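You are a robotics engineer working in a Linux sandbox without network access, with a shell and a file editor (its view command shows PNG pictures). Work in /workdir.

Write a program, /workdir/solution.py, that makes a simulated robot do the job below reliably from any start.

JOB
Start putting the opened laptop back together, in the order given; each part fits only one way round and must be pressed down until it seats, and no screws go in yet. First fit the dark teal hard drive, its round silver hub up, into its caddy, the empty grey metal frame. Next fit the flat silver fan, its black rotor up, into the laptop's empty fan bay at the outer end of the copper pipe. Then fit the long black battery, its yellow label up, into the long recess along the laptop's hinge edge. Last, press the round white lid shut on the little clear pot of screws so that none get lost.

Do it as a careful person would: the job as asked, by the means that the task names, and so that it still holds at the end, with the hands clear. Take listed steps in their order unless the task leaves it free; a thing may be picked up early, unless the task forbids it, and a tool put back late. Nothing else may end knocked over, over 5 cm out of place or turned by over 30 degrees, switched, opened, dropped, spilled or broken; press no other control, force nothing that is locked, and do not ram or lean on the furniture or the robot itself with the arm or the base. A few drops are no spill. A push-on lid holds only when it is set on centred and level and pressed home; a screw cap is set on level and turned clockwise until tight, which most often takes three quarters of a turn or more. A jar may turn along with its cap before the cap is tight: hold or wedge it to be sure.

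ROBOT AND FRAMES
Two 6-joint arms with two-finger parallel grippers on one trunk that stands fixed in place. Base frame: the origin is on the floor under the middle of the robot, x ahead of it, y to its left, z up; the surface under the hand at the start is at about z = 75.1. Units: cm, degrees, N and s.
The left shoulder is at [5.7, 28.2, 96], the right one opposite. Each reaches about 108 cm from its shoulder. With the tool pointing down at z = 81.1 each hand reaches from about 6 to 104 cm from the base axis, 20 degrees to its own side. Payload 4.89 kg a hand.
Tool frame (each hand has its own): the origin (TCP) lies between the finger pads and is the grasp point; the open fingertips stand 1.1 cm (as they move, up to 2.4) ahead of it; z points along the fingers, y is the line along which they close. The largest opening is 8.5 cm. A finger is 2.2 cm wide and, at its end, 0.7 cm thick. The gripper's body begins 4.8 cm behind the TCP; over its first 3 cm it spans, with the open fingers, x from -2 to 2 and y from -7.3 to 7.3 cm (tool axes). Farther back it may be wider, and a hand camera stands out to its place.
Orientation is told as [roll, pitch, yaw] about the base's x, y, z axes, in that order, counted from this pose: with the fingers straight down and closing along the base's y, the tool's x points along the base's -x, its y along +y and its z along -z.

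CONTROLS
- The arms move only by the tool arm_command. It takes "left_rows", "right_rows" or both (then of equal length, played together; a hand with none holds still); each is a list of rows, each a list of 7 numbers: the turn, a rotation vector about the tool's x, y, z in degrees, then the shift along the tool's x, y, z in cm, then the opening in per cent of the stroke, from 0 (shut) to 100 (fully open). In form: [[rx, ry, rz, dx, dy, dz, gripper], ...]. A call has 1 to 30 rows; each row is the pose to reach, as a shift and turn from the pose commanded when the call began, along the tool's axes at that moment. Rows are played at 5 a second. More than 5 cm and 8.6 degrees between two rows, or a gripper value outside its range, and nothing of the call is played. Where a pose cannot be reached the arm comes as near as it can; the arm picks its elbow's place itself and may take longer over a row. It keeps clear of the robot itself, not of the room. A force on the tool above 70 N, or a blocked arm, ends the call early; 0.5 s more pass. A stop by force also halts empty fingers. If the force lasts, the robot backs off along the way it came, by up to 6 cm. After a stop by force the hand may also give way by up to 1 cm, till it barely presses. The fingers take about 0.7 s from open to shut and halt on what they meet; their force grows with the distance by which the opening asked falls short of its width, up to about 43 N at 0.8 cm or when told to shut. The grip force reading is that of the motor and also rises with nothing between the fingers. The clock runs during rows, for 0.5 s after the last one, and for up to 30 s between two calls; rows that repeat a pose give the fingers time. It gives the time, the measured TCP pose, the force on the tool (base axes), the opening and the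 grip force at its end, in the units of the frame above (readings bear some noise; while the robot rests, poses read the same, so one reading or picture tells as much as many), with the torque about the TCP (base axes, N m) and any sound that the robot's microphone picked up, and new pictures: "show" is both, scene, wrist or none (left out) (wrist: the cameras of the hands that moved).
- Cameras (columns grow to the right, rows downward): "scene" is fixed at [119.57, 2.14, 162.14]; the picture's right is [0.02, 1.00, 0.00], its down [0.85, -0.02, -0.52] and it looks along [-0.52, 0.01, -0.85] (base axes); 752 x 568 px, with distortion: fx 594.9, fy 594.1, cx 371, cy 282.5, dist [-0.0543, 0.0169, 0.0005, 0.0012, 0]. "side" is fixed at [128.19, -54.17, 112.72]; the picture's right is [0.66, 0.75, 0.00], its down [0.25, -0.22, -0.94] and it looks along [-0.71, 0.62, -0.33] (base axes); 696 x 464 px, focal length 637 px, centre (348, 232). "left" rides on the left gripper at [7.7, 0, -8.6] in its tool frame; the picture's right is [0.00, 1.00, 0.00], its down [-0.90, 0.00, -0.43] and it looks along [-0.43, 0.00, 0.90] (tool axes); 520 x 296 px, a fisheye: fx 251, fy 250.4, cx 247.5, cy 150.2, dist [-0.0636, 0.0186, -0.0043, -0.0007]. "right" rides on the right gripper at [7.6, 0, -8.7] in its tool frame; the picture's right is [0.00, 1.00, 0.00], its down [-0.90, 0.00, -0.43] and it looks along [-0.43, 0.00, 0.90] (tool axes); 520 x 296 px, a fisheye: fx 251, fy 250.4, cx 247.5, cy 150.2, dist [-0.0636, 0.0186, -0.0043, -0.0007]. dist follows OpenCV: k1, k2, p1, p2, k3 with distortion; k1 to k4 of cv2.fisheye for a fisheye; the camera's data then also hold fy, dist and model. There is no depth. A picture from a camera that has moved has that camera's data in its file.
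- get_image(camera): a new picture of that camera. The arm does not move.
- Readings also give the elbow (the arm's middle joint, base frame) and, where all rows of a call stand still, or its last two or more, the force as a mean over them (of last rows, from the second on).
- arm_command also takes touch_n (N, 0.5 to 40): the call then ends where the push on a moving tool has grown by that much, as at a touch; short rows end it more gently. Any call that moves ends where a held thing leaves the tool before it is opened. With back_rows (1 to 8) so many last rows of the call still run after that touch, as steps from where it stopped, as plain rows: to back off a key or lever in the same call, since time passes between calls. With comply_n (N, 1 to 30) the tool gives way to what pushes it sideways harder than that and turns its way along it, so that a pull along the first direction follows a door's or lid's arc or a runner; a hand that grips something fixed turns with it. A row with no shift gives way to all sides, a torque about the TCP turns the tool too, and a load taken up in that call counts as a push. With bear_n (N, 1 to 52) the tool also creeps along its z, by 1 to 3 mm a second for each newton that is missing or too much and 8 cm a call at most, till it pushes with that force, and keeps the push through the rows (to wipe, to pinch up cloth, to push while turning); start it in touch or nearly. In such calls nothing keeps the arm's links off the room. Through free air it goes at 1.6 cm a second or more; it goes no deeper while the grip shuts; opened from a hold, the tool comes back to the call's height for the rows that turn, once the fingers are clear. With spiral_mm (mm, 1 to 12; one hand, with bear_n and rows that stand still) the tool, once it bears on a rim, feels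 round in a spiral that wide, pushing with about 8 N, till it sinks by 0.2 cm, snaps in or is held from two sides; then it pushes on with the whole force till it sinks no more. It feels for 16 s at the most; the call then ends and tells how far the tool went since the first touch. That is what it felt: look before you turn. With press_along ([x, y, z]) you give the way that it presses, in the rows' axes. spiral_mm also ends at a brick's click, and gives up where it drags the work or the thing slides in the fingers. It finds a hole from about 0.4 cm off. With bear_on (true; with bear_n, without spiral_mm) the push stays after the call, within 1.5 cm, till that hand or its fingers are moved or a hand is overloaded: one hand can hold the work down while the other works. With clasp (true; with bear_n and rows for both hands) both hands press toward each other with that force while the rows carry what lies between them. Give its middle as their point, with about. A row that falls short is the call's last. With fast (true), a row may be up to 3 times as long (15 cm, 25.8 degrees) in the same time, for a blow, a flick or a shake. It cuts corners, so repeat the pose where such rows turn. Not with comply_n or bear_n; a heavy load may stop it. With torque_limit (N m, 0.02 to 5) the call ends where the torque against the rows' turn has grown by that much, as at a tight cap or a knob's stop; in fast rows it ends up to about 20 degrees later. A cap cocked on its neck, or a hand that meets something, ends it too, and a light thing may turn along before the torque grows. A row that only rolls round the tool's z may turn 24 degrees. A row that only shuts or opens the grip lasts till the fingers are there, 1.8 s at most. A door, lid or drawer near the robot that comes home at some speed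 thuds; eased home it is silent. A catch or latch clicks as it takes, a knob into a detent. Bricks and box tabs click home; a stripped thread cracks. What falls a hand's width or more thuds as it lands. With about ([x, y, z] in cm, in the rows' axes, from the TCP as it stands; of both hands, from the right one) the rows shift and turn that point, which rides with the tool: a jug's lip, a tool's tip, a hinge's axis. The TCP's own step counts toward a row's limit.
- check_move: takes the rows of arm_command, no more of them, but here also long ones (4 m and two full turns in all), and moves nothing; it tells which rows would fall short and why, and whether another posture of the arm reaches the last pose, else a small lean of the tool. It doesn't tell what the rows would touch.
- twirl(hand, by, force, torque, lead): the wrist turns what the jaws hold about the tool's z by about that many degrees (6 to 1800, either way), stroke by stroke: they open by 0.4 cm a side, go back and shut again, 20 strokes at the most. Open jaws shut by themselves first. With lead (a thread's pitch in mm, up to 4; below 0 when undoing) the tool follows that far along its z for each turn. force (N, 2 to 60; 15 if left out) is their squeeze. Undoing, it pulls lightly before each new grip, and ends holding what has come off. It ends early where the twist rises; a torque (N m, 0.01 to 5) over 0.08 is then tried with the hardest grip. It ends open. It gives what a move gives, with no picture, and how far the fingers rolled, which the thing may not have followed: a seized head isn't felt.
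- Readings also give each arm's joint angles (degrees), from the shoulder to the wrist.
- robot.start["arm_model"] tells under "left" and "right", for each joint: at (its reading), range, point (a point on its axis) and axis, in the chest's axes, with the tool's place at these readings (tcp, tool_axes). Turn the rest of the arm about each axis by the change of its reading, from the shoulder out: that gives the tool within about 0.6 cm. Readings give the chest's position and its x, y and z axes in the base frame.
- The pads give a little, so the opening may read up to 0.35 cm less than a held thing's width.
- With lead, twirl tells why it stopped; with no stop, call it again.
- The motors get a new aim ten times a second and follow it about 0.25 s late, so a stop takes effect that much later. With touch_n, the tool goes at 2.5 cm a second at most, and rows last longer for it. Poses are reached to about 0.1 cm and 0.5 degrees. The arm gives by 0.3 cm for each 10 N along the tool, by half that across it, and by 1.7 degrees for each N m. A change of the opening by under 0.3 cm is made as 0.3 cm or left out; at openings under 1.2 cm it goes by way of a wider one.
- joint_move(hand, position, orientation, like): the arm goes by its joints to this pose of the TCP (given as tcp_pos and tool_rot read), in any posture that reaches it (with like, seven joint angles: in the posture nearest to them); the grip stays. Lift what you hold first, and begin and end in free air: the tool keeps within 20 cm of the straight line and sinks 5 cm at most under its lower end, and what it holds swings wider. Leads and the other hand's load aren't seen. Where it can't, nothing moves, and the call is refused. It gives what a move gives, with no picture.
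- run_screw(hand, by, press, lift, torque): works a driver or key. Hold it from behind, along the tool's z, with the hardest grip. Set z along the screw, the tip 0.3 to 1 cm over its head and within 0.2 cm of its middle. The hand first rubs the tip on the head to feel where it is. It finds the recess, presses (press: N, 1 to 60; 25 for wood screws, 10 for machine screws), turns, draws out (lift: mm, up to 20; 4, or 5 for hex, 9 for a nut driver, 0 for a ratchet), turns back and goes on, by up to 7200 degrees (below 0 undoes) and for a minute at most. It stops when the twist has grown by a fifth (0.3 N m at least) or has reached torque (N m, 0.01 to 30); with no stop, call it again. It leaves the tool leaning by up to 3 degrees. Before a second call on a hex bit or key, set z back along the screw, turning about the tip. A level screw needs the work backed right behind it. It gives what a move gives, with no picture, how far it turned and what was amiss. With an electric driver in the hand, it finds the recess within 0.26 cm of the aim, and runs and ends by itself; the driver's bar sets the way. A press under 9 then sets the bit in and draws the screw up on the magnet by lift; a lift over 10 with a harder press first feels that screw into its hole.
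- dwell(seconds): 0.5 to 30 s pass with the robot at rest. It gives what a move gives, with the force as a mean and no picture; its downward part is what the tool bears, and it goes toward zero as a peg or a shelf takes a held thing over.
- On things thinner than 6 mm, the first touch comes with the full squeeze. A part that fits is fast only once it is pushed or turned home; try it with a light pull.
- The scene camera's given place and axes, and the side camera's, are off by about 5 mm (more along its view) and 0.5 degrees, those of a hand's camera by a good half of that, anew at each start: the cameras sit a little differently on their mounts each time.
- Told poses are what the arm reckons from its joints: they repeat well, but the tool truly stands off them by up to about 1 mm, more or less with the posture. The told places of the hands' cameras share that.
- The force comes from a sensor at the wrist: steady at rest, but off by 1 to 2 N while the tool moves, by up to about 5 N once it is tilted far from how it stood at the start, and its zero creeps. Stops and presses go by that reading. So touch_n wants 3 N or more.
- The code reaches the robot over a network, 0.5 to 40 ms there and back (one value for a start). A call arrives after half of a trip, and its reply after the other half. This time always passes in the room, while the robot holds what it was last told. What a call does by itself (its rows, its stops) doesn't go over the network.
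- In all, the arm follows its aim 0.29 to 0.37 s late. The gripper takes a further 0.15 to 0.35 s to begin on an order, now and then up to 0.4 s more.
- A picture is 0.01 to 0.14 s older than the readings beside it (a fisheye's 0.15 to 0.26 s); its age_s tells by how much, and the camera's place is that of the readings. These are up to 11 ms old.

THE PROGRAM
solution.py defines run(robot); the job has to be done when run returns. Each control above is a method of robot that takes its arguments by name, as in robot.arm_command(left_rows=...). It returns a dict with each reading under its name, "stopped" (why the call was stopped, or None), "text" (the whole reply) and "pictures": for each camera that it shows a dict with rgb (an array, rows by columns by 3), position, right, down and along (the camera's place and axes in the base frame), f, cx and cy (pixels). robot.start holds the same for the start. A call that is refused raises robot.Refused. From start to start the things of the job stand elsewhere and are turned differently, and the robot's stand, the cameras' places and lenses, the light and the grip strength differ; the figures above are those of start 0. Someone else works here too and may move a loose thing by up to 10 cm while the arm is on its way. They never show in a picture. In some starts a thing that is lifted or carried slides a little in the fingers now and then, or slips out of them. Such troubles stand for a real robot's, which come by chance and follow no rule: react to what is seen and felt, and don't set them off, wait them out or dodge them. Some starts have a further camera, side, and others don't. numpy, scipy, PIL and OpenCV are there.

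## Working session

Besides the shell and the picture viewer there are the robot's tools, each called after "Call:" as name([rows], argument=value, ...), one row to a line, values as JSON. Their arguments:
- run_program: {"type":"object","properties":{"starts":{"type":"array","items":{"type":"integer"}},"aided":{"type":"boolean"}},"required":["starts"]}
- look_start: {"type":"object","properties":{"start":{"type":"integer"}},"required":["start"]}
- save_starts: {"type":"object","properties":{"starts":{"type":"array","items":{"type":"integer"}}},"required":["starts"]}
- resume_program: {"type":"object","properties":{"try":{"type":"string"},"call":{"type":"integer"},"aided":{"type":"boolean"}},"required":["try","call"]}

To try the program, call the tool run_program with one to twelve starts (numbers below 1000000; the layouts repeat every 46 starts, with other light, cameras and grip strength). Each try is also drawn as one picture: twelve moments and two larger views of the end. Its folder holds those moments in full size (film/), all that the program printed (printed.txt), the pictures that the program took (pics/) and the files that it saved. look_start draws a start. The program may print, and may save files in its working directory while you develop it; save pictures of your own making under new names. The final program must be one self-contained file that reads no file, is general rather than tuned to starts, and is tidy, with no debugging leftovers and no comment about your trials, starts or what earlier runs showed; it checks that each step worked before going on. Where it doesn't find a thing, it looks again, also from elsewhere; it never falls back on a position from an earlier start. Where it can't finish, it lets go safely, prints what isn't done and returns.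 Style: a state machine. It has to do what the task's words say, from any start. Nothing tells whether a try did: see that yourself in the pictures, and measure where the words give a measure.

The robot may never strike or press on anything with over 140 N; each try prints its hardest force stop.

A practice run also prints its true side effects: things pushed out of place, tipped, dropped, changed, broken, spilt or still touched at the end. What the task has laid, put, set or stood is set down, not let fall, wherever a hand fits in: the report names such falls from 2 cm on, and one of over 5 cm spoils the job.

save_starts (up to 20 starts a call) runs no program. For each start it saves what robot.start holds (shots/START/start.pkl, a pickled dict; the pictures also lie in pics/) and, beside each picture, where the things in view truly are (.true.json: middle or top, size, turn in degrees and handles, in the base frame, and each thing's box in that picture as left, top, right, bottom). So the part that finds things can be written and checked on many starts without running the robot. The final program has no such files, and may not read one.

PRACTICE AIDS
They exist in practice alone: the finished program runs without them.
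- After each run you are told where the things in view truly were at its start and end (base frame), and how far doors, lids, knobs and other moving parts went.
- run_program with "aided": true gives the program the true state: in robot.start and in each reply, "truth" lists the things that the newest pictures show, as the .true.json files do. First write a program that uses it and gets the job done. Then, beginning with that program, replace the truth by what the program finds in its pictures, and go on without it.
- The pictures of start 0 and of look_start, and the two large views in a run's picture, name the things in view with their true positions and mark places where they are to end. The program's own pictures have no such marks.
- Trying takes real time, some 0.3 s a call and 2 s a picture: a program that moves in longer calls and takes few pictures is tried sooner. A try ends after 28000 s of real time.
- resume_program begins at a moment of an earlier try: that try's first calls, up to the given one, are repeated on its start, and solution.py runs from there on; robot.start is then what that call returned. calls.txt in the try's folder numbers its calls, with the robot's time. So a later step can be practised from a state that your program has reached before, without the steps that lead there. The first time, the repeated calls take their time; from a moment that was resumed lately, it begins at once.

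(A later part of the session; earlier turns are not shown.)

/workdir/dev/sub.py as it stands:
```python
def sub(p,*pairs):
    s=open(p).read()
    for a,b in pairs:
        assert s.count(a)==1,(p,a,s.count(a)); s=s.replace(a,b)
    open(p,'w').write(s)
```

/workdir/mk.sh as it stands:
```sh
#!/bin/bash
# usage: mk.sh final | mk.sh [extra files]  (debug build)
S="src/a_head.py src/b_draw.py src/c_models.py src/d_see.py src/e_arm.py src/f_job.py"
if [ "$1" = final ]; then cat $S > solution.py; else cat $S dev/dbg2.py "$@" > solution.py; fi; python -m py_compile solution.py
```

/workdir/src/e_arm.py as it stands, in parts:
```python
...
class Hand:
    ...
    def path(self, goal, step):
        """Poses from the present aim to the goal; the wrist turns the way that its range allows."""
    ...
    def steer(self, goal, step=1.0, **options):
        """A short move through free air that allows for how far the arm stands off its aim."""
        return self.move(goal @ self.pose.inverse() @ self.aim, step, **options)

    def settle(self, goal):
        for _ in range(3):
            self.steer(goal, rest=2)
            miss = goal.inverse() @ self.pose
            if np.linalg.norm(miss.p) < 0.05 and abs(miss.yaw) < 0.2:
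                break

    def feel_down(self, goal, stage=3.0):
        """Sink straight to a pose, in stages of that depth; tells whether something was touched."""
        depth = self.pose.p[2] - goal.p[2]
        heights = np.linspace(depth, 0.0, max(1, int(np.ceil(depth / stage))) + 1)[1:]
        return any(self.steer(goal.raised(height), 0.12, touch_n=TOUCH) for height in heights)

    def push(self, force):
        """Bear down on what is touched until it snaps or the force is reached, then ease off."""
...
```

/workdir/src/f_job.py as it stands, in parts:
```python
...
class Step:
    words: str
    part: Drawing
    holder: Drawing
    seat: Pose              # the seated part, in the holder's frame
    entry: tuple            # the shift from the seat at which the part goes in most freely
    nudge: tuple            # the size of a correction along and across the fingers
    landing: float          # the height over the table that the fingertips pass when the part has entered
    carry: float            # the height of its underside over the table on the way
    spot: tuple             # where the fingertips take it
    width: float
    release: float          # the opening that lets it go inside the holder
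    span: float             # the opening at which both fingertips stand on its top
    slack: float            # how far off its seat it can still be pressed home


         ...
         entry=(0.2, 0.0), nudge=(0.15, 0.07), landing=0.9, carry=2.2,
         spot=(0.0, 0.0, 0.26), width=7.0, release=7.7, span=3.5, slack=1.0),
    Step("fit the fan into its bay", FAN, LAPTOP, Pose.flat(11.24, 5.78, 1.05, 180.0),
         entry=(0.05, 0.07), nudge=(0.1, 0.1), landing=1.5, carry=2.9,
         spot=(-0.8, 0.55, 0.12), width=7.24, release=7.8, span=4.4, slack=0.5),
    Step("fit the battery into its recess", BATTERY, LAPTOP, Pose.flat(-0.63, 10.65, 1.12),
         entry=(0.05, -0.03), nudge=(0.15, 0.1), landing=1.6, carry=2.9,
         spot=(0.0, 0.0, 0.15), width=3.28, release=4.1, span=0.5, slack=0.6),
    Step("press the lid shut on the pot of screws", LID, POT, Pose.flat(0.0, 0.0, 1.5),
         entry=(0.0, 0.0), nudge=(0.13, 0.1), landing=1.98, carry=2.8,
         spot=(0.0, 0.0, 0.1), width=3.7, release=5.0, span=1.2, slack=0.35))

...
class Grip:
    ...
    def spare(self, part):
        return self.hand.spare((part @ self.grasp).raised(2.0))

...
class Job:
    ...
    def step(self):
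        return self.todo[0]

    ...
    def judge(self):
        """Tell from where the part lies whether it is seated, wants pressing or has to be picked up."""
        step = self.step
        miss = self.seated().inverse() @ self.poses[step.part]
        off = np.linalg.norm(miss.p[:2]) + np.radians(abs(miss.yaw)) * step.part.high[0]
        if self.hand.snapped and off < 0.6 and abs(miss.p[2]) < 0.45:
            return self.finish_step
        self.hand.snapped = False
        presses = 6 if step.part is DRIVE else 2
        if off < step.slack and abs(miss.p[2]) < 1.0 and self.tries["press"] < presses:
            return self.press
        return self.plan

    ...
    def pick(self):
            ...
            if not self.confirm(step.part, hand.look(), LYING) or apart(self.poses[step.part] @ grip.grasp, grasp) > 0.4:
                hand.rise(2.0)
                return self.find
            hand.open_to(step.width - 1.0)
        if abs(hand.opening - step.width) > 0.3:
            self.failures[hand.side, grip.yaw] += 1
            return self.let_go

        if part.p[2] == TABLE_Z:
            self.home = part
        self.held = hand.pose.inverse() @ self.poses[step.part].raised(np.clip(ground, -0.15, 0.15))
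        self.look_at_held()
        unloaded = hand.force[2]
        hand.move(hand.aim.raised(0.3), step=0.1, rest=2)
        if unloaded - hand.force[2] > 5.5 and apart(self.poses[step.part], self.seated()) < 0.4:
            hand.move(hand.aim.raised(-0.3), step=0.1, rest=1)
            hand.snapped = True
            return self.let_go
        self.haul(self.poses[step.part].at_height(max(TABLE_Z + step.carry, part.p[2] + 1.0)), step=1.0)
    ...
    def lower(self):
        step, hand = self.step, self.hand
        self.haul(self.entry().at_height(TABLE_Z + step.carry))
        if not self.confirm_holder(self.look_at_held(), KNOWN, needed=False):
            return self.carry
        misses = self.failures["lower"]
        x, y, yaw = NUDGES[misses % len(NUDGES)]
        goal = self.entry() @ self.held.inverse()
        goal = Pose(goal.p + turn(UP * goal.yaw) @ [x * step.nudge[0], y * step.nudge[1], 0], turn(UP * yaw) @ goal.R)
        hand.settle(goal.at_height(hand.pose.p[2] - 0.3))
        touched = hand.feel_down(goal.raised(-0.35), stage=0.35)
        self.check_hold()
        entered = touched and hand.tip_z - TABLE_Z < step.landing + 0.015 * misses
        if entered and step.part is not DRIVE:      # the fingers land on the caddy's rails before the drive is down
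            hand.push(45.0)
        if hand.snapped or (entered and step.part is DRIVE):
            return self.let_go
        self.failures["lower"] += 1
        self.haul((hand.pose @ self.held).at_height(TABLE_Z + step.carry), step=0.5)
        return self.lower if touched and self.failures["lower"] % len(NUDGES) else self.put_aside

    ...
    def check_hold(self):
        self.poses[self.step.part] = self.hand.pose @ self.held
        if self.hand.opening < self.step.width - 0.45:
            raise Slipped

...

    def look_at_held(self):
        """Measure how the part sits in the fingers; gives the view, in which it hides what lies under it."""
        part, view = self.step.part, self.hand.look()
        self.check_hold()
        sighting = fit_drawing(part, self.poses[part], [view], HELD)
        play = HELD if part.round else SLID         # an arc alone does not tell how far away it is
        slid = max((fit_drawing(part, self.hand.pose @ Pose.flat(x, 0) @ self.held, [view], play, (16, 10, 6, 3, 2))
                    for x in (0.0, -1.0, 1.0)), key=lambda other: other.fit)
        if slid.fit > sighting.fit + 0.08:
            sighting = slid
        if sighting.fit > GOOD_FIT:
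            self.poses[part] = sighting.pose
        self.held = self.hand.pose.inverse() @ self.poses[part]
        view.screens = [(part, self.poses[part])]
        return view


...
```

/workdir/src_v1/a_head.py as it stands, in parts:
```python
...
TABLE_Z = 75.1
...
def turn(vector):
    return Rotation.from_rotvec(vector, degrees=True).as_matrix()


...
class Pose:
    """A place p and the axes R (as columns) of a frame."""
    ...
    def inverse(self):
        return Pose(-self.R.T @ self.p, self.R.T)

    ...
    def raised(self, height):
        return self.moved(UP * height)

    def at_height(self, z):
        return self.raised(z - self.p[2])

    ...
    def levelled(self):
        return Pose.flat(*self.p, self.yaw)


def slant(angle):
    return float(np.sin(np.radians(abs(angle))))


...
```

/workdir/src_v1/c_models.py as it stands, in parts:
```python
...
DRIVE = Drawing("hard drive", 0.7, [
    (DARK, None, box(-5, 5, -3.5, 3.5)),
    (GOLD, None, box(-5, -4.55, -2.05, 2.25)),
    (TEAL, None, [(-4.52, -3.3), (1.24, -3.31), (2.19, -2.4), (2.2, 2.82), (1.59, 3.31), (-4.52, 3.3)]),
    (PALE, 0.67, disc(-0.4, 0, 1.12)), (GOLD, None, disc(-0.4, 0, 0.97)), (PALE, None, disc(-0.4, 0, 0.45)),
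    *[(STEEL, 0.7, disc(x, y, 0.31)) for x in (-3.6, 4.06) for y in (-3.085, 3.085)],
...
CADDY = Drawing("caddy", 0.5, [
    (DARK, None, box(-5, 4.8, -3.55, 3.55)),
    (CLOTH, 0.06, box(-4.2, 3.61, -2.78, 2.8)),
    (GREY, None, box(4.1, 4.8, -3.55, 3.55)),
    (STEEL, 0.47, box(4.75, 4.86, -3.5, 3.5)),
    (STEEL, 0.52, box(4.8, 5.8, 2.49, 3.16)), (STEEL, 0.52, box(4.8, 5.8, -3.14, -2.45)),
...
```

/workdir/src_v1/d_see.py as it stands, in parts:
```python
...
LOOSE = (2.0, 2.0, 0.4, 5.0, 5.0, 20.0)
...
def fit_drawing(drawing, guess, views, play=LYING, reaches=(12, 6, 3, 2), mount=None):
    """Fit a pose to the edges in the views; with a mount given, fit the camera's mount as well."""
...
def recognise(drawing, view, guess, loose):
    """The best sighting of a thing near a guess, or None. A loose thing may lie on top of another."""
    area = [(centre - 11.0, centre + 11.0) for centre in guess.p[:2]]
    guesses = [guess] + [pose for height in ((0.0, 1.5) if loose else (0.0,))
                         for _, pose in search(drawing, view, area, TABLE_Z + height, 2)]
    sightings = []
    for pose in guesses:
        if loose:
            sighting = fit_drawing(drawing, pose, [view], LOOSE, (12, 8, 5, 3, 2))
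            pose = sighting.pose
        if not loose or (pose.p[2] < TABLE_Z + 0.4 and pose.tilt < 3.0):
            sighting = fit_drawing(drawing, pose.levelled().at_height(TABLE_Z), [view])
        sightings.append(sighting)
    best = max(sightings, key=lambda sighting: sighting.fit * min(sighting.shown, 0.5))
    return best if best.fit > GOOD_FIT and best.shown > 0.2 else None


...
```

```bash
cd /workdir && awk '/FIND fan/{exit} {print}' runs/018_start63/trace.txt | grep -vE "PLAN|LOWER" | cut -c1-150 | head -150
```

```text
t0 c0 SURVEY hard drive [left] 
     v1 laptop (54.66 13.37 75.10 | 91.27 t0.0) fit 0.95 shown 1.33 moved 0.29 [-0.09  0.29 -0.26  0.02 -0.08 -0.03]
t38 c15 FIND hard drive [left] 
     v4 REC hard drive (83.99 17.97 75.10 | 0.10 t0.0) fit 0.99 shown 1.00 [0.99, 0.99, 0.99, 0.99, 0.15, 0.13, 0.98, 0.99, 0.19]
     v5 REC caddy (93.92 -6.64 75.10 | 57.46 t0.0) fit 0.82 shown 1.00 [0.82, 0.82, 0.21]
t48 c22 JUDGE hard drive [left] miss (15.96 21.59 -0.06 | -57.36 t0.0) snapped False
t53 c26 PICK hard drive [left] left 0 0 spare 9.7 -9.2 aside (83.99 11.97 75.10 | 0.10 t0.0)
     v7 hard drive (84.04 17.99 75.10 | 0.06 t0.0) fit 0.98 shown 1.00 moved 0.05 
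     feel True off goal (0.02 0.03 0.25 | 0.34 t0.1) tip 0.01 F [0.1 0.7 0.5] w 8.12
     v8 hard drive (84.05 18.00 75.10 | 0.10 t0.0) fit 0.96 shown 0.91 moved 0.01 
     v9 HELD (-0.01 0.03 -1.87 | 0.21 t0.4) [0.97, 0.92, 0.92, 0.92]
      >> t69 STOP stopped in row 4 (left hand): the held thing left the tool; the commanded pose is now the measured o
t70 c38 LET_GO hard drive [left] held (-0.01 0.03 -1.87 | 0.21 t0.4) w 6.05 miss (16.03 21.60 2.09 | -57.35 t0.0)
t74 c40 FIND hard drive [left] 
     v10 REC hard drive (83.99 18.03 75.10 | -0.22 t0.0) fit 1.00 shown 1.00 [0.92, 1.0, 0.99, 1.0, 0.2, 0.17, 1.0, 1.0, 0.08]
     v11 REC caddy (93.88 -6.62 75.10 | 57.51 t0.0) fit 0.79 shown 1.00 [0.79, 0.79, 0.2]
t83 c48 JUDGE hard drive [left] miss (16.02 21.58 -0.06 | -57.73 t0.0) snapped False
t88 c52 PICK hard drive [left] left 0 0 spare 9.8 -9.2 aside (83.99 12.03 75.10 | -0.22 t0.0)
     v13 hard drive (84.00 18.04 75.10 | -0.24 t0.0) fit 0.98 shown 1.00 moved 0.01 
     feel True off goal (-0.02 -0.02 0.26 | 0.04 t0.0) tip 0.02 F [ 0.3  1.2 -0.6] w 8.12
     v14 hard drive (83.98 18.01 75.10 | -0.18 t0.0) fit 0.98 shown 0.92 moved 0.02 
     v15 HELD (0.01 0.02 -1.88 | 0.03 t0.0) [0.99, 0.97, 0.97, 0.97]
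t106 c64 PUT_ASIDE hard drive [left] held (0.01 0.02 -1.88 | 0.03 t0.0) w 6.96
     feel True off goal (-0.02 -0.01 0.62 | 0.05 t0.0) tip 0.28 F [ 0.7  0.9 -0.4] w 6.96
     push [2, 6, 2] sank 0.03 False
t116 c69 LET_GO hard drive [left] held (0.01 0.02 -1.88 | 0.03 t0.0) w 6.96 miss (10.92 18.37 -0.07 | -57.68 t0.2)
t119 c71 FIND hard drive [left] 
     v16 REC hard drive (83.96 12.00 75.10 | -0.15 t0.0) fit 0.99 shown 1.00 [0.99, 0.99, 0.99, 0.99, 0.12, 0.09, 0.97, 0.99, 0.12]
     v17 REC caddy (93.90 -6.65 75.10 | 57.48 t0.0) fit 0.77 shown 1.00 [0.77, 0.77, 0.19]
t128 c79 JUDGE hard drive [left] miss (10.94 18.40 -0.06 | -57.63 t0.0) snapped False
t128 c79 PICK hard drive [left] right 0 15 spare 1.8 2.4 aside None
     v18 laptop (54.69 13.34 75.10 | 91.39 t0.0) fit 0.92 shown 1.56 moved 0.04 [ 0.05 -0.02 -0.51 -0.28  0.2   0.03]
     v21 hard drive (83.93 12.04 75.10 | -0.14 t0.0) fit 0.97 shown 1.00 moved 0.05 
     feel True off goal (0.05 0.09 0.29 | 0.33 t0.2) tip 0.04 F [-0.3 -1.1  1.2] w 8.12
     v22 hard drive (83.92 12.04 75.10 | -0.22 t0.0) fit 0.94 shown 1.00 moved 0.01 
     v23 HELD (-0.17 0.03 -2.25 | 0.26 t15.6) [0.88, 0.98, 0.98, 0.98]
t174 c104 CARRY hard drive [right] held (-0.17 0.03 -2.25 | 0.26 t15.6) w 6.96
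     v24 HELD (-0.15 0.05 -2.25 | 0.25 t15.6) [0.97, 0.96, 0.97, 0.96]
      >> t176 STOP stopped in row 8 (right hand): the held thing left the tool; the commanded pose is now the measured 
t177 c107 LET_GO hard drive [right] held (-0.15 0.05 -2.25 | 0.25 t15.6) w 6.05 miss (3.13 2.06 2.19 | -6.45 t0.5)
t180 c109 FIND hard drive [right] 
     v25 REC hard drive (91.00 0.30 75.57 | 40.59 t7.2) fit 0.99 shown 1.00 [0.19, 0.98, 0.09, 0.07, 0.99, 0.11]
     v26 REC hard drive (91.06 0.31 75.50 | 40.58 t7.5) fit 0.99 shown 1.00 [0.99, 0.97, 0.09, 0.97, 0.1]
     v27 REC caddy (93.93 -6.68 75.10 | 58.11 t0.0) fit 0.68 shown 0.85 [0.68, 0.68, 0.19]
t192 c119 JUDGE hard drive [right] miss (4.97 6.12 0.34 | -17.54 t7.5) snapped False
t192 c119 PICK hard drive [right] right 0 15 spare 3.3 2.3 aside None
     v28 hard drive (91.06 0.33 75.50 | 40.60 t7.5) fit 0.98 shown 1.00 moved 0.01 
     feel True off goal (0.14 -0.09 0.43 | -0.08 t0.1) tip 0.60 F [-1.1 -1.1  0.2] w 8.12
     v29 hard drive (91.08 0.37 75.49 | 40.62 t7.5) fit 0.96 shown 1.00 moved 0.05 
     v30 HELD (-0.13 -0.01 -2.27 | 0.21 t14.8) [0.91, 1.0, 0.99, 1.0]
t208 c130 CARRY hard drive [right] held (-0.13 -0.01 -2.27 | 0.21 t14.8) w 6.96
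     v31 HELD (-0.21 -0.01 -2.25 | 0.17 t14.8) [0.98, 0.98, 0.98, 0.98]
      >> t209 STOP stopped in row 5 (right hand): the held thing left the tool; the commanded pose is now the measured 
t210 c133 LET_GO hard drive [right] held (-0.21 -0.01 -2.25 | 0.17 t14.8) w 6.05 miss (2.21 -0.02 2.13 | 0.11 t0.2)
t214 c135 FIND hard drive [right] 
     v32 REC hard drive (92.54 -2.19 75.88 | 49.75 t10.0) fit 0.97 shown 1.00 [0.12, 0.96, 0.08, 0.07, 0.97, 0.07]
     v33 REC hard drive (92.59 -2.15 75.82 | 49.60 t10.3) fit 0.98 shown 1.00 [0.98, 0.97, 0.09, 0.08, 0.95, 0.11]
     v34 REC caddy (94.05 -6.63 75.10 | 57.44 t0.0) fit 0.86 shown 0.64 [0.86, 0.86, 0.2]
t226 c145 JUDGE hard drive [right] miss (3.54 3.63 0.66 | -7.84 t10.3) snapped False
t226 c145 PICK hard drive [right] right 0 15 spare 4.0 2.2 aside None
     v35 hard drive (92.61 -2.16 75.82 | 49.68 t10.3) fit 0.96 shown 1.00 moved 0.02 
     feel True off goal (0.11 -0.04 0.35 | -0.18 t0.4) tip 0.80 F [-1.3 -0.7  0.1] w 8.12
     v36 hard drive (92.64 -2.15 75.82 | 49.66 t10.3) fit 0.93 shown 1.00 moved 0.03 
     v37 HELD (-0.20 -0.06 -2.13 | 0.23 t14.7) [0.91, 0.94, 0.93, 0.94]
t241 c156 CARRY hard drive [right] held (-0.20 -0.06 -2.13 | 0.23 t14.7) w 6.96
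     v38 HELD (-0.16 -0.05 -2.24 | 0.18 t14.5) [0.84, 0.92, 0.92, 0.94]
     v39 HELD (-0.12 -0.03 -2.25 | 0.30 t14.5) [0.94, 0.93, 0.94, 0.94]
     v39 caddy (94.10 -6.62 75.10 | 57.43 t0.0) fit 0.53 shown 0.29 moved 0.06 
     v40 HELD (-0.12 -0.05 -2.25 | 0.25 t14.5) [0.92, 0.93, 0.93, 0.92]
     v40 caddy (94.10 -6.67 75.10 | 57.43 t0.0) fit 0.68 shown 0.16 moved 0.05 
     feel True off goal (0.23 -0.01 0.91 | -0.26 t0.2) tip 1.02 F [-0.7 -0.8 -0.3] w 6.96
     v41 HELD (-0.18 -0.03 -2.43 | 0.40 t18.2) [0.28, 0.96, 0.97, 0.97]
     v41 caddy (94.11 -6.67 75.10 | 57.42 t0.0) fit 0.63 shown 0.16 moved 0.02 
     feel True off goal (0.34 0.01 0.96 | 0.00 t0.2) tip 1.21 F [-2.  -1.1  1.7] w 6.96
     v42 HELD (-0.20 -0.06 -2.43 | 0.39 t18.2) [0.94, 0.96, 0.96, 0.98]
     v42 caddy (94.12 -6.67 75.10 | 57.42 t0.0) fit 0.59 shown 0.16 moved 0.01 
     feel True off goal (0.28 0.08 0.93 | -0.10 t0.5) tip 1.17 F [-0.7 -2.   1.2] w 6.96
     v43 HELD (-0.23 -0.01 -2.41 | 0.26 t18.2) [0.96, 0.99, 0.98, 0.98]
     v43 caddy (94.08 -6.67 75.10 | 57.41 t0.0) fit 0.62 shown 0.17 moved 0.04 
     feel True off goal (0.30 -0.01 0.94 | -0.12 t0.3) tip 1.18 F [-1.  -0.7  0.3] w 6.96
     v44 HELD (-0.19 -0.04 -2.40 | 0.28 t17.7) [0.9, 0.98, 0.98, 0.98]
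     v44 caddy (94.10 -6.68 75.10 | 57.41 t0.0) fit 0.62 shown 0.17 moved 0.03 
     feel True off goal (0.30 0.03 0.98 | 0.09 t0.4) tip 1.19 F [-1.2 -0.2  0. ] w 6.96
     v45 HELD (-0.24 -0.02 -2.38 | 0.27 t17.7) [0.99, 1.0, 0.98, 0.98]
     v45 caddy (94.10 -6.68 75.10 | 57.40 t0.0) fit 0.63 shown 0.17 moved 0.01 
     feel True off goal (0.32 0.02 0.98 | -0.01 t0.2) tip 1.20 F [-1.1 -1.1  0.3] w 6.96
     v46 HELD (-0.20 -0.02 -2.39 | 0.32 t17.7) [1.0, 0.98, 0.99, 0.97]
     v46 caddy (94.08 -6.68 75.10 | 57.40 t0.0) fit 0.63 shown 0.17 moved 0.01 
     feel True off goal (0.32 0.02 0.99 | -0.05 t0.2) tip 1.21 F [-0.8 -0.2  0.5] w 6.96
     v47 HELD (-0.26 -0.03 -2.37 | 0.24 t17.7) [0.98, 0.98, 0.99, 0.98]
     v47 caddy (94.09 -6.70 75.10 | 57.40 t0.0) fit 0.60 shown 0.16 moved 0.02 
     feel True off goal (0.23 0.04 0.97 | -0.04 t0.2) tip 1.16 F [-0.6 -0.5  0.1] w 6.96
     v48 HELD (-0.21 0.00 -2.39 | 0.23 t17.7) [1.0, 0.98, 1.0, 0.97]
     v48 caddy (94.10 -6.66 75.10 | 57.39 t0.0) fit 0.65 shown 0.17 moved 0.04 
     feel True off goal (0.29 0.05 0.98 | -0.04 t0.2) tip 1.19 F [-0.6 -1.2  0.2] w 6.96
     v49 HELD (-0.23 -0.02 -2.38 | 0.26 t17.7) [0.99, 0.98, 0.99, 0.97]
     v49 caddy (94.10 -6.66 75.10 | 57.38 t0.0) fit 0.63 shown 0.17 moved 0.00 
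     feel True off goal (0.26 0.08 0.96 | -0.10 t0.5) tip 1.16 F [-0.3 -0.9 -0.6] w 6.96
     v50 HELD (-0.21 -0.02 -2.38 | 0.29 t17.7) [0.97, 0.99, 1.0, 0.98]
     v50 caddy (94.11 -6.69 75.10 | 57.38 t0.0) fit 0.65 shown 0.17 moved 0.03 
     feel True off goal (0.31 0.02 0.95 | 0.03 t0.1) tip 1.16 F [-0.8 -0.7  0. ] w 6.96
     v51 HELD (-0.25 -0.01 -2.37 | 0.28 t17.7) [0.98, 0.99, 0.98, 0.99]
     v51 caddy (94.10 -6.70 75.10 | 57.38 t0.0) fit 0.64 shown 0.16 moved 0.02 
     feel True off goal (0.24 -0.00 0.97 | -0.45 t0.1) tip 1.16 F [-0.5 -0.7  0. ] w 6.96
     v52 HELD (-0.21 -0.03 -2.38 | 0.31 t17.7) [0.99, 0.98, 0.99, 0.98]
     v52 caddy (94.11 -6.67 75.10 | 57.37 t0.0) fit 0.63 shown 0.17 moved 0.03 
     feel True off goal (0.28 0.07 0.95 | -0.22 t0.4) tip 1.15 F [-0.4 -0.9 -0.3] w 6.96
t410 c296 PUT_ASIDE hard drive [right] held (-0.21 -0.03 -2.38 | 0.31 t17.7) w 6.96
     feel True off goal (0.14 -0.02 0.53 | 0.17 t0.1) tip 0.40 F [-1.4 -1.   1.7] w 6.96
     push [3, 6, 2] sank 0.02 False
t423 c303 LET_GO hard drive [right] held (-0.21 -0.03 -2.38 | 0.31 t17.7) w 6.96 miss (10.78 18.65 -0.13 | -57.33 t0.1)
t426 c305 FIND hard drive [right] 
     v53 REC hard drive (83.85 12.04 75.10 | -0.08 t0.0) fit 0.99 shown 1.00 [1.0, 0.99, 1.0, 0.99, 0.1, 0.08, 0.91, 0.99, 0.15]
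     v54 REC caddy (94.06 -6.73 75.10 | 56.88 t0.0) fit 0.57 shown 1.00 [0.57, 0.57, 0.2]
t435 c312 JUDGE hard drive [right] miss (10.69 18.79 -0.06 | -56.96 t0.0) snapped False
t435 c312 PICK hard drive [right] right 0 15 spare 1.9 2.3 aside None
     v55 hard drive (83.92 12.10 75.10 | 0.03 t0.0) fit 0.96 shown 1.00 moved 0.09 
     feel True off goal (0.09 0.00 0.23 | 0.16 t0.4) tip 0.00 F [-0.8  0.1  0.5] w 8.12
     v56 hard drive (83.88 12.09 75.10 | -0.00 t0.0) fit 0.94 shown 1.00 moved 0.05 
     v57 HELD (-0.13 0.01 -2.18 | -0.23 t15.2) [0.96, 0.98, 0.98, 0.98]
      >> t451 STOP stopped in row 5 (right hand): the held thing left the tool; the commanded pose is now the measured 
t452 c324 LET_GO hard drive [right] held (-0.13 0.01 -2.18 | -0.23 t15.2) w 6.05 miss (10.82 18.78 2.14 | -56.91 t0.1)
t455 c326 FIND hard drive [right] 
     v58 REC hard drive (83.61 12.09 75.10 | -0.06 t0.0) fit 0.98 shown 1.00 [0.2, 0.98, 0.98, 0.11, 0.93, 0.98, 0.06]
     v59 REC caddy (94.07 -6.69 75.10 | 56.90 t0.0) fit 0.62 shown 1.00 [0.62, 0.62, 0.2]
t464 c333 JUDGE hard drive [right] miss (10.57 19.01 -0.06 | -56.96 t0.0) snapped False
t464 c333 PICK hard drive [right] right 0 15 spare 2.0 2.2 aside None
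     v60 hard drive (83.64 12.14 75.10 | 0.01 t0.0) fit 0.97 shown 1.00 moved 0.06 
     feel True off goal (0.07 -0.02 0.25 | 0.08 t0.2) tip 0.00 F [-0.5 -0.5  0.5] w 8.12
     v61 hard drive (83.63 12.12 75.10 | -0.09 t0.0) fit 0.94 shown 1.00 moved 0.02 
     v62 HELD (-0.14 0.01 -2.15 | 0.12 t15.2) [0.94, 0.98, 0.98, 0.98]
t481 c344 CARRY hard drive [right] held (-0.14 0.01 -2.15 | 0.12 t15.2) w 6.96
     v63 HELD (-0.13 0.01 -2.16 | 0.07 t15.2) [0.95, 0.97, 0.97, 0.95]
     v64 HELD (-0.17 -0.02 -2.35 | 0.16 t18.5) [0.3, 0.96, 0.98, 0.95]
     v64 caddy (94.17 -6.66 75.10 | 56.90 t0.0) fit 0.61 shown 0.28 moved 0.10 
     v65 HELD (-0.22 -0.01 -2.33 | 0.16 t18.5) [0.96, 0.98, 0.98, 0.96]
     v65 caddy (94.15 -6.69 75.10 | 56.90 t0.0) fit 0.72 shown 0.16 moved 0.04 
     feel True off goal (0.28 0.03 0.99 | 0.29 t0.4) tip 1.13 F [-0.6  0.1 -0.6] w 6.96
     v66 HELD (-0.18 -0.05 -2.34 | 0.16 t18.5) [0.98, 0.98, 0.99, 0.95]
     v66 caddy (94.17 -6.69 75.10 | 56.91 t0.0) fit 0.72 shown 0.17 moved 0.02 
     feel True off goal (0.20 0.02 0.63 | 0.00 t0.3) tip 0.77 F [-2.  -0.5  1.4] w 6.96
t508 c368 LET_GO hard drive [right] held (-0.18 -0.05 -2.34 | 0.16 t18.5) w 6.96 miss (0.33 0.02 0.31 | 0.03 t0.3)
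t512 c370 FIND hard drive [right] 
     v67 REC hard drive (94.16 -6.84 75.10 | 55.90 t0.0) fit 0.68 shown 1.00 [0.98, 0.68, 0.98, 0.68, 0.16, 0.94, 0.68, 0.06]
     v67 caddy (94.09 -6.66 75.10 | 57.15 t0.0) fit 0.78 shown 0.57 moved 0.08 
t517 c374 JUDGE hard drive [right] miss (0.44 -0.16 -0.06 | -1.26 t0.0) snapped False
t517 c374 PRESS hard drive [right] 
     v68 hard drive (94.08 -6.81 75.10 | 56.89 t0.0) fit 0.48 shown 0.82 moved 0.08 
     feel True off goal (0.23 0.04 0.84 | -0.09 t0.2) tip 0.97 F [-0.9 -0.4  0.9] w 3.46
      >> t528 heard: snap
```

```bash
cd /workdir && awk '/FIND battery/{f=1} /FIND lid/{f=0} f' runs/018_start63/trace.txt | grep -E "laptop" | cut -c1-150; for s in 58 73; do echo == $s; awk '/FIND fan/{exit} {print}' runs/018_start$s/trace.txt | awk '/CARRY/{f=1} f' | grep -vE "PLAN|LOWER" | cut -c1-140; done
```

```text
     v93 laptop (54.64 13.36 75.10 | 91.11 t0.0) fit 0.89 shown 1.35 moved 0.01 [-0.04  0.28 -0.25 -0.04 -0.18  0.1 ]
     v100 laptop (54.66 13.33 75.10 | 91.08 t0.0) fit 0.94 shown 0.22 moved 0.03 
     v101 laptop (54.70 13.29 75.10 | 91.08 t0.0) fit 0.78 shown 0.10 moved 0.06 
     v102 laptop (54.67 13.35 75.10 | 91.08 t0.0) fit 0.80 shown 0.12 moved 0.07 
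     v103 laptop (54.68 13.28 75.10 | 91.09 t0.0) fit 0.83 shown 0.12 moved 0.07 
     v104 laptop (54.69 13.29 75.10 | 91.11 t0.0) fit 0.83 shown 0.12 moved 0.01 
     v105 laptop (54.68 13.33 75.10 | 91.12 t0.0) fit 0.82 shown 0.12 moved 0.04 
     v106 laptop (54.67 13.30 75.10 | 91.12 t0.0) fit 0.81 shown 0.11 moved 0.04 
     v107 laptop (54.67 13.30 75.10 | 91.13 t0.0) fit 0.82 shown 0.11 moved 0.01 
     v108 laptop (54.69 13.30 75.10 | 91.13 t0.0) fit 0.83 shown 0.12 moved 0.02 
     v109 laptop (54.67 13.34 75.10 | 91.13 t0.0) fit 0.83 shown 0.11 moved 0.04 
     v110 laptop (54.66 13.31 75.10 | 91.12 t0.0) fit 0.84 shown 0.12 moved 0.03 
     v111 laptop (54.68 13.30 75.10 | 91.21 t0.0) fit 0.91 shown 0.40 moved 0.02 
== 58
t114 c64 CARRY hard drive [left] held (0.02 0.00 -1.87 | 179.93 t0.3) w 7.0
     v15 HELD (0.02 -0.01 -1.88 | 179.98 t0.3) [0.91, 0.95, 0.95, 0.95]
     v16 HELD (-0.02 0.00 -1.88 | 179.95 t0.3) [0.93, 0.95, 0.95, 0.2]
     v16 caddy (78.65 7.68 75.10 | 168.10 t0.0) fit 0.53 shown 0.37 moved 0.05 
     v17 HELD (-0.00 -0.03 -1.89 | 179.93 t0.3) [0.97, 0.98, 0.06, 0.96]
     v17 caddy (78.66 7.74 75.10 | 168.09 t0.0) fit 0.82 shown 0.22 moved 0.06 
     feel True off goal (0.04 0.01 0.97 | -0.06 t0.1) tip 0.96 F [ 0.4 -0.4 -0.4] w 7.0
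     v18 HELD (0.04 -0.03 -1.89 | 179.91 t0.3) [0.97, 0.97, 0.15, 0.97]
     v18 caddy (78.69 7.73 75.10 | 168.08 t0.0) fit 0.89 shown 0.22 moved 0.04 
     feel True off goal (0.08 0.02 1.04 | -0.07 t0.4) tip 1.02 F [ 0.  -0.8  1. ] w 7.0
     v19 HELD (0.01 -0.01 -1.89 | 179.94 t0.3) [0.98, 0.98, 0.97, 0.98]
     v19 caddy (78.65 7.77 75.10 | 168.08 t0.0) fit 0.78 shown 0.22 moved 0.05 
     feel True off goal (-0.02 0.00 1.02 | -0.14 t0.3) tip 1.01 F [ 0.7 -0.3  0.7] w 7.0
     v20 HELD (-0.01 -0.04 -1.89 | 179.98 t0.3) [0.97, 0.97, 0.17, 0.36]
     v20 caddy (78.66 7.77 75.10 | 168.08 t0.0) fit 0.76 shown 0.22 moved 0.01 
     feel True off goal (-0.04 -0.04 1.03 | -0.10 t0.4) tip 1.02 F [ 0.9 -0.3  0.5] w 7.0
     v21 HELD (-0.02 -0.03 -1.89 | -179.98 t0.3) [0.98, 0.95, 0.11, 0.95]
     v21 caddy (78.67 7.76 75.10 | 168.08 t0.0) fit 0.82 shown 0.22 moved 0.01 
     feel True off goal (-0.06 -0.03 0.78 | -0.05 t0.4) tip 0.77 F [ 0.1 -0.4  1.3] w 7.0
t186 c122 LET_GO hard drive [left] held (-0.02 -0.03 -1.89 | -179.98 t0.3) w 7.0 miss (0.24 0.09 0.43 | -0.05 t0.4)
t190 c124 FIND hard drive [left] 
     v22 REC hard drive (78.98 7.58 75.10 | 168.13 t0.0) fit 0.90 shown 1.00 [0.99, 0.9, 0.99, 0.9, 0.11, 0.98, 0.9, 0.07]
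     v22 caddy (78.66 7.67 75.10 | 167.86 t0.0) fit 0.67 shown 0.71 moved 0.09 
t194 c128 JUDGE hard drive [left] miss (0.21 0.01 -0.06 | 0.27 t0.0) snapped False
t194 c128 PRESS hard drive [left] 
     v23 hard drive (79.05 7.56 75.10 | 168.36 t0.0) fit 0.85 shown 0.81 moved 0.08 
     feel True off goal (0.01 -0.02 0.93 | 0.07 t0.3) tip 1.03 F [ 1.4 -0.7  1.9] w 3.52
      >> t204 heard: snap
     push [5, 5] sank 0.01 True
t208 c137 FIND hard drive [left] 
     v24 REC hard drive (79.21 7.58 75.10 | 168.07 t0.0) fit 1.00 shown 1.00 [1.0, 1.0, 1.0, 1.0, 0.07, 0.09, 1.0, 1.0, 0.09]
     v24 caddy (78.66 7.75 75.10 | 167.97 t0.0) fit 0.61 shown 0.71 moved 0.08 
t211 c141 JUDGE hard drive [left] miss (-0.02 0.04 -0.06 | 0.10 t0.0) snapped True
Done: fit the hard drive into its caddy
== 73
t116 c65 CARRY hard drive [left] held (-0.05 0.03 -2.13 | -179.77 t10.0) w 7.0
     v15 HELD (-0.05 0.02 -2.14 | -179.87 t10.0) [0.91, 0.93, 0.9, 0.23]
     v16 HELD (0.01 0.00 -2.15 | -179.82 t10.0) [0.93, 0.93, 0.12, 0.93]
     v16 caddy (89.03 0.39 75.10 | 158.50 t0.0) fit 0.79 shown 0.42 moved 0.03 
     v17 HELD (0.01 -0.01 -2.14 | -179.86 t10.0) [0.92, 0.92, 0.11, 0.92]
     v17 caddy (89.01 0.45 75.10 | 158.50 t0.0) fit 0.75 shown 0.23 moved 0.06 
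     feel True off goal (0.18 -0.02 1.05 | -0.36 t0.3) tip 1.10 F [ 0.1 -1.1  0.1] w 7.0
     v18 HELD (-0.01 0.02 -2.15 | -179.82 t10.0) [0.89, 0.91, 0.11, 0.91]
     v18 caddy (89.02 0.46 75.10 | 158.51 t0.0) fit 0.74 shown 0.23 moved 0.02 
     feel True off goal (0.15 0.00 1.02 | -0.04 t0.3) tip 1.09 F [ 0.  -0.2 -1.8] w 7.0
     v19 HELD (0.05 0.02 -2.15 | -179.91 t10.0) [0.9, 0.93, 0.11, 0.93]
     v19 caddy (89.01 0.42 75.10 | 158.52 t0.0) fit 0.71 shown 0.30 moved 0.04 
     feel True off goal (0.22 -0.06 1.06 | -0.13 t0.4) tip 1.12 F [0.3 0.2 0.5] w 6.96
     v20 HELD (0.03 0.03 -2.14 | -179.85 t10.0) [0.93, 0.93, 0.42, 0.93]
     v20 caddy (89.00 0.44 75.10 | 158.52 t0.0) fit 0.80 shown 0.23 moved 0.02 
     feel True off goal (0.15 0.02 1.06 | -0.08 t0.1) tip 1.09 F [-0.2 -0.5 -0.2] w 6.96
     v21 HELD (0.02 0.00 -2.13 | -179.86 t10.0) [0.93, 0.92, 0.93, 0.92]
     v21 caddy (89.04 0.45 75.10 | 158.51 t0.0) fit 0.86 shown 0.23 moved 0.04 
     feel True off goal (0.06 0.01 0.73 | -0.18 t0.3) tip 0.76 F [-0.6 -0.3  0.8] w 6.96
t177 c117 LET_GO hard drive [left] held (0.02 0.00 -2.13 | -179.86 t10.0) w 6.96 miss (0.28 0.06 0.38 | -0.18 t0.3)
t180 c119 FIND hard drive [left] 
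     v22 REC hard drive (89.46 0.23 75.10 | 159.13 t0.0) fit 0.86 shown 1.00 [0.99, 0.86, 0.99, 0.86, 0.12, 0.3, 0.96, 0.86, 0.13]
     v22 caddy (88.94 0.40 75.10 | 158.25 t0.0) fit 0.74 shown 0.71 moved 0.11 
t184 c123 JUDGE hard drive [left] miss (-0.00 -0.05 -0.06 | 0.87 t0.0) snapped False
t184 c123 PRESS hard drive [left] 
     v23 hard drive (89.46 0.22 75.10 | 159.29 t0.0) fit 0.79 shown 0.81 moved 0.02 
     feel True off goal (0.16 0.01 0.89 | 0.07 t0.2) tip 1.01 F [-1.1 -0.5  1.1] w 3.51
     push [4, 7, 10, 14, 17, 20, 23, 27, 30, 33, 36, 40, 43, 46, 49, 6] sank -0.02 False
      >> t214 STOP stopped in row 3 (left hand): the held thing left the tool; the commanded pose is now the measured o
t214 c144 FIND hard drive [left] 
     v24 REC hard drive (89.47 0.24 75.10 | 159.21 t0.0) fit 0.86 shown 1.00 [0.97, 0.86, 0.97, 0.86, 0.13, 0.12, 0.95, 0.86, 0.07]
     v24 caddy (88.95 0.43 75.10 | 158.46 t0.0) fit 0.89 shown 0.71 moved 0.03 
t218 c148 JUDGE hard drive [left] miss (-0.00 -0.02 -0.06 | 0.75 t0.0) snapped False
t218 c148 PRESS hard drive [left] 
     v25 hard drive (89.46 0.20 75.10 | 159.20 t0.0) fit 0.84 shown 0.81 moved 0.04 
     feel True off goal (0.06 -0.01 0.93 | 0.09 t0.1) tip 1.03 F [-0.6  0.   0.5] w 3.56
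      >> t228 heard: snap
     push [0, 4, 7, 4] sank 0.21 True
t232 c157 FIND hard drive [left] 
     v26 REC hard drive (89.50 0.20 75.10 | 158.65 t0.0) fit 0.99 shown 1.00 [1.0, 0.99, 1.0, 0.99, 0.12, 0.1, 0.98, 0.99, 0.11]
     v26 caddy (88.92 0.43 75.10 | 158.46 t0.0) fit 0.81 shown 0.71 moved 0.03 
t235 c161 JUDGE hard drive [left] miss (-0.08 -0.02 -0.06 | 0.19 t0.0) snapped True
Done: fit the hard drive into its caddy
```

```bash
cd /workdir && cat > tmp/e2.py <<'EOF'
import sys; sys.path.insert(0,'dev')
from sub import sub
sub('src/d_see.py',
 ('''        if loose:
            sighting = fit_drawing(drawing, pose, [view], LOOSE, (12, 8, 5, 3, 2))
            pose = sighting.pose
        if not loose or (pose.p[2] < TABLE_Z + 0.4 and pose.tilt < 3.0):
            sighting = fit_drawing(drawing, pose.levelled().at_height(TABLE_Z), [view])
        sightings.append(sighting)
''','''        if loose:
            sighting = fit_drawing(drawing, pose, [view], LOOSE, (12, 8, 5, 3, 2))
            pose = sighting.pose
        if not loose or pose.p[2] < TABLE_Z + 0.4:
            flat = fit_drawing(drawing, pose.levelled().at_height(TABLE_Z), [view])
            sighting = sighting if loose and sighting.fit > flat.fit + 0.08 else flat
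        sightings.append(sighting)
'''))
sub('src/f_job.py',
 ("    slack: float            # how far off its seat it can still be pressed home","    slack: tuple            # how far off its seat, along and across, it can still be rubbed and pressed home"),
 ("span=3.5, slack=1.0","span=3.5, slack=(3.0, 0.6)"),
 ("span=4.4, slack=0.5","span=4.4, slack=(0.5, 0.5)"),
 ("span=0.5, slack=0.6","span=0.5, slack=(1.5, 0.6)"),
 ("span=1.2, slack=0.35","span=1.2, slack=(0.3, 0.3)"),
 ("landing=1.6, carry=2.9","landing=2.3, carry=2.9"),
 ('''        off = np.linalg.norm(miss.p[:2]) + np.radians(abs(miss.yaw)) * step.part.high[0]
        if self.hand.snapped and off < 0.6 and abs(miss.p[2]) < 0.45:
''','''        off = np.abs(miss.p) + [0, slant(miss.yaw / 2) * 2 * step.part.high[0], 0]
        if self.hand.snapped and all(off < 0.45):
'''),
 ("if off < step.slack and abs(miss.p[2]) < 1.0 and self.tries","if all(off < (*step.slack, 1.0)) and self.tries"),
 ('''        if part.p[2] == TABLE_Z:
            self.home = part
''','''        self.home = self.home or part.levelled().at_height(TABLE_Z)
'''),
 ('''        hand.settle(goal.at_height(hand.pose.p[2] - 0.3))
        touched = hand.feel_down(goal.raised(-0.35), stage=0.35)
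        self.check_hold()
        entered = touched and hand.tip_z - TABLE_Z < step.landing + 0.015 * misses
        if entered and step.part is not DRIVE:      # the fingers land on the caddy's rails before the drive is down
            hand.push(45.0)
        if hand.snapped or (entered and step.part is DRIVE):
            return self.let_go
''','''        if step.holder is CADDY:
            goal = self.square_caddy(goal)
        else:
            hand.settle(goal.at_height(hand.pose.p[2] - 0.3))
        touched = hand.feel_down(goal.raised(-0.35), stage=0.35)
        self.check_hold()
        if touched and hand.tip_z - TABLE_Z < step.landing + 0.015 * misses:
            if step.holder is not CADDY:        # the fingers land on its rails before the drive is down
                hand.push(45.0)
            return self.let_go
'''),
 ('''    def look_at_held(self):
''','''    def square_caddy(self, goal):
        """Dip one edge of the drive between the rails and push the light caddy square with it.

        Gives the hand's goal for the caddy's new place.
        """
        hand, entry = self.hand, goal @ self.held

        def dipped(side, angle, shift):
            edge = Pose.flat(0.0, side * self.step.width / 2)
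            dip = Pose([0.0, side * shift, 0.0], turn([-side * angle, 0.0, 0.0]))
            return entry @ edge @ dip @ (self.held @ edge).inverse()

        side = max((1, -1), key=lambda side: hand.spare(dipped(side, 4.0, 0.0)))
        start = dipped(side, 4.0, -0.25)
        hand.settle(start.raised(1.5))
        hand.feel_down(start.raised(-0.35), stage=0.35)
        height = hand.pose.p[2] - start.p[2] + 0.1
        hand.steer(start.raised(height), 0.1)
        hand.steer(dipped(side, 4.0, 0.3).raised(height), 0.1, rest=1)
        hand.steer(dipped(side, 0.0, 0.45).raised(height), 0.15, rest=1)
        self.poses[CADDY] = self.poses[CADDY] @ Pose.flat(0.0, side * 0.4)
        return dipped(side, 0.0, 0.42)

    def look_at_held(self):
'''))
EOF
python tmp/e2.py && ./mk.sh
```

```text
(no output)
```

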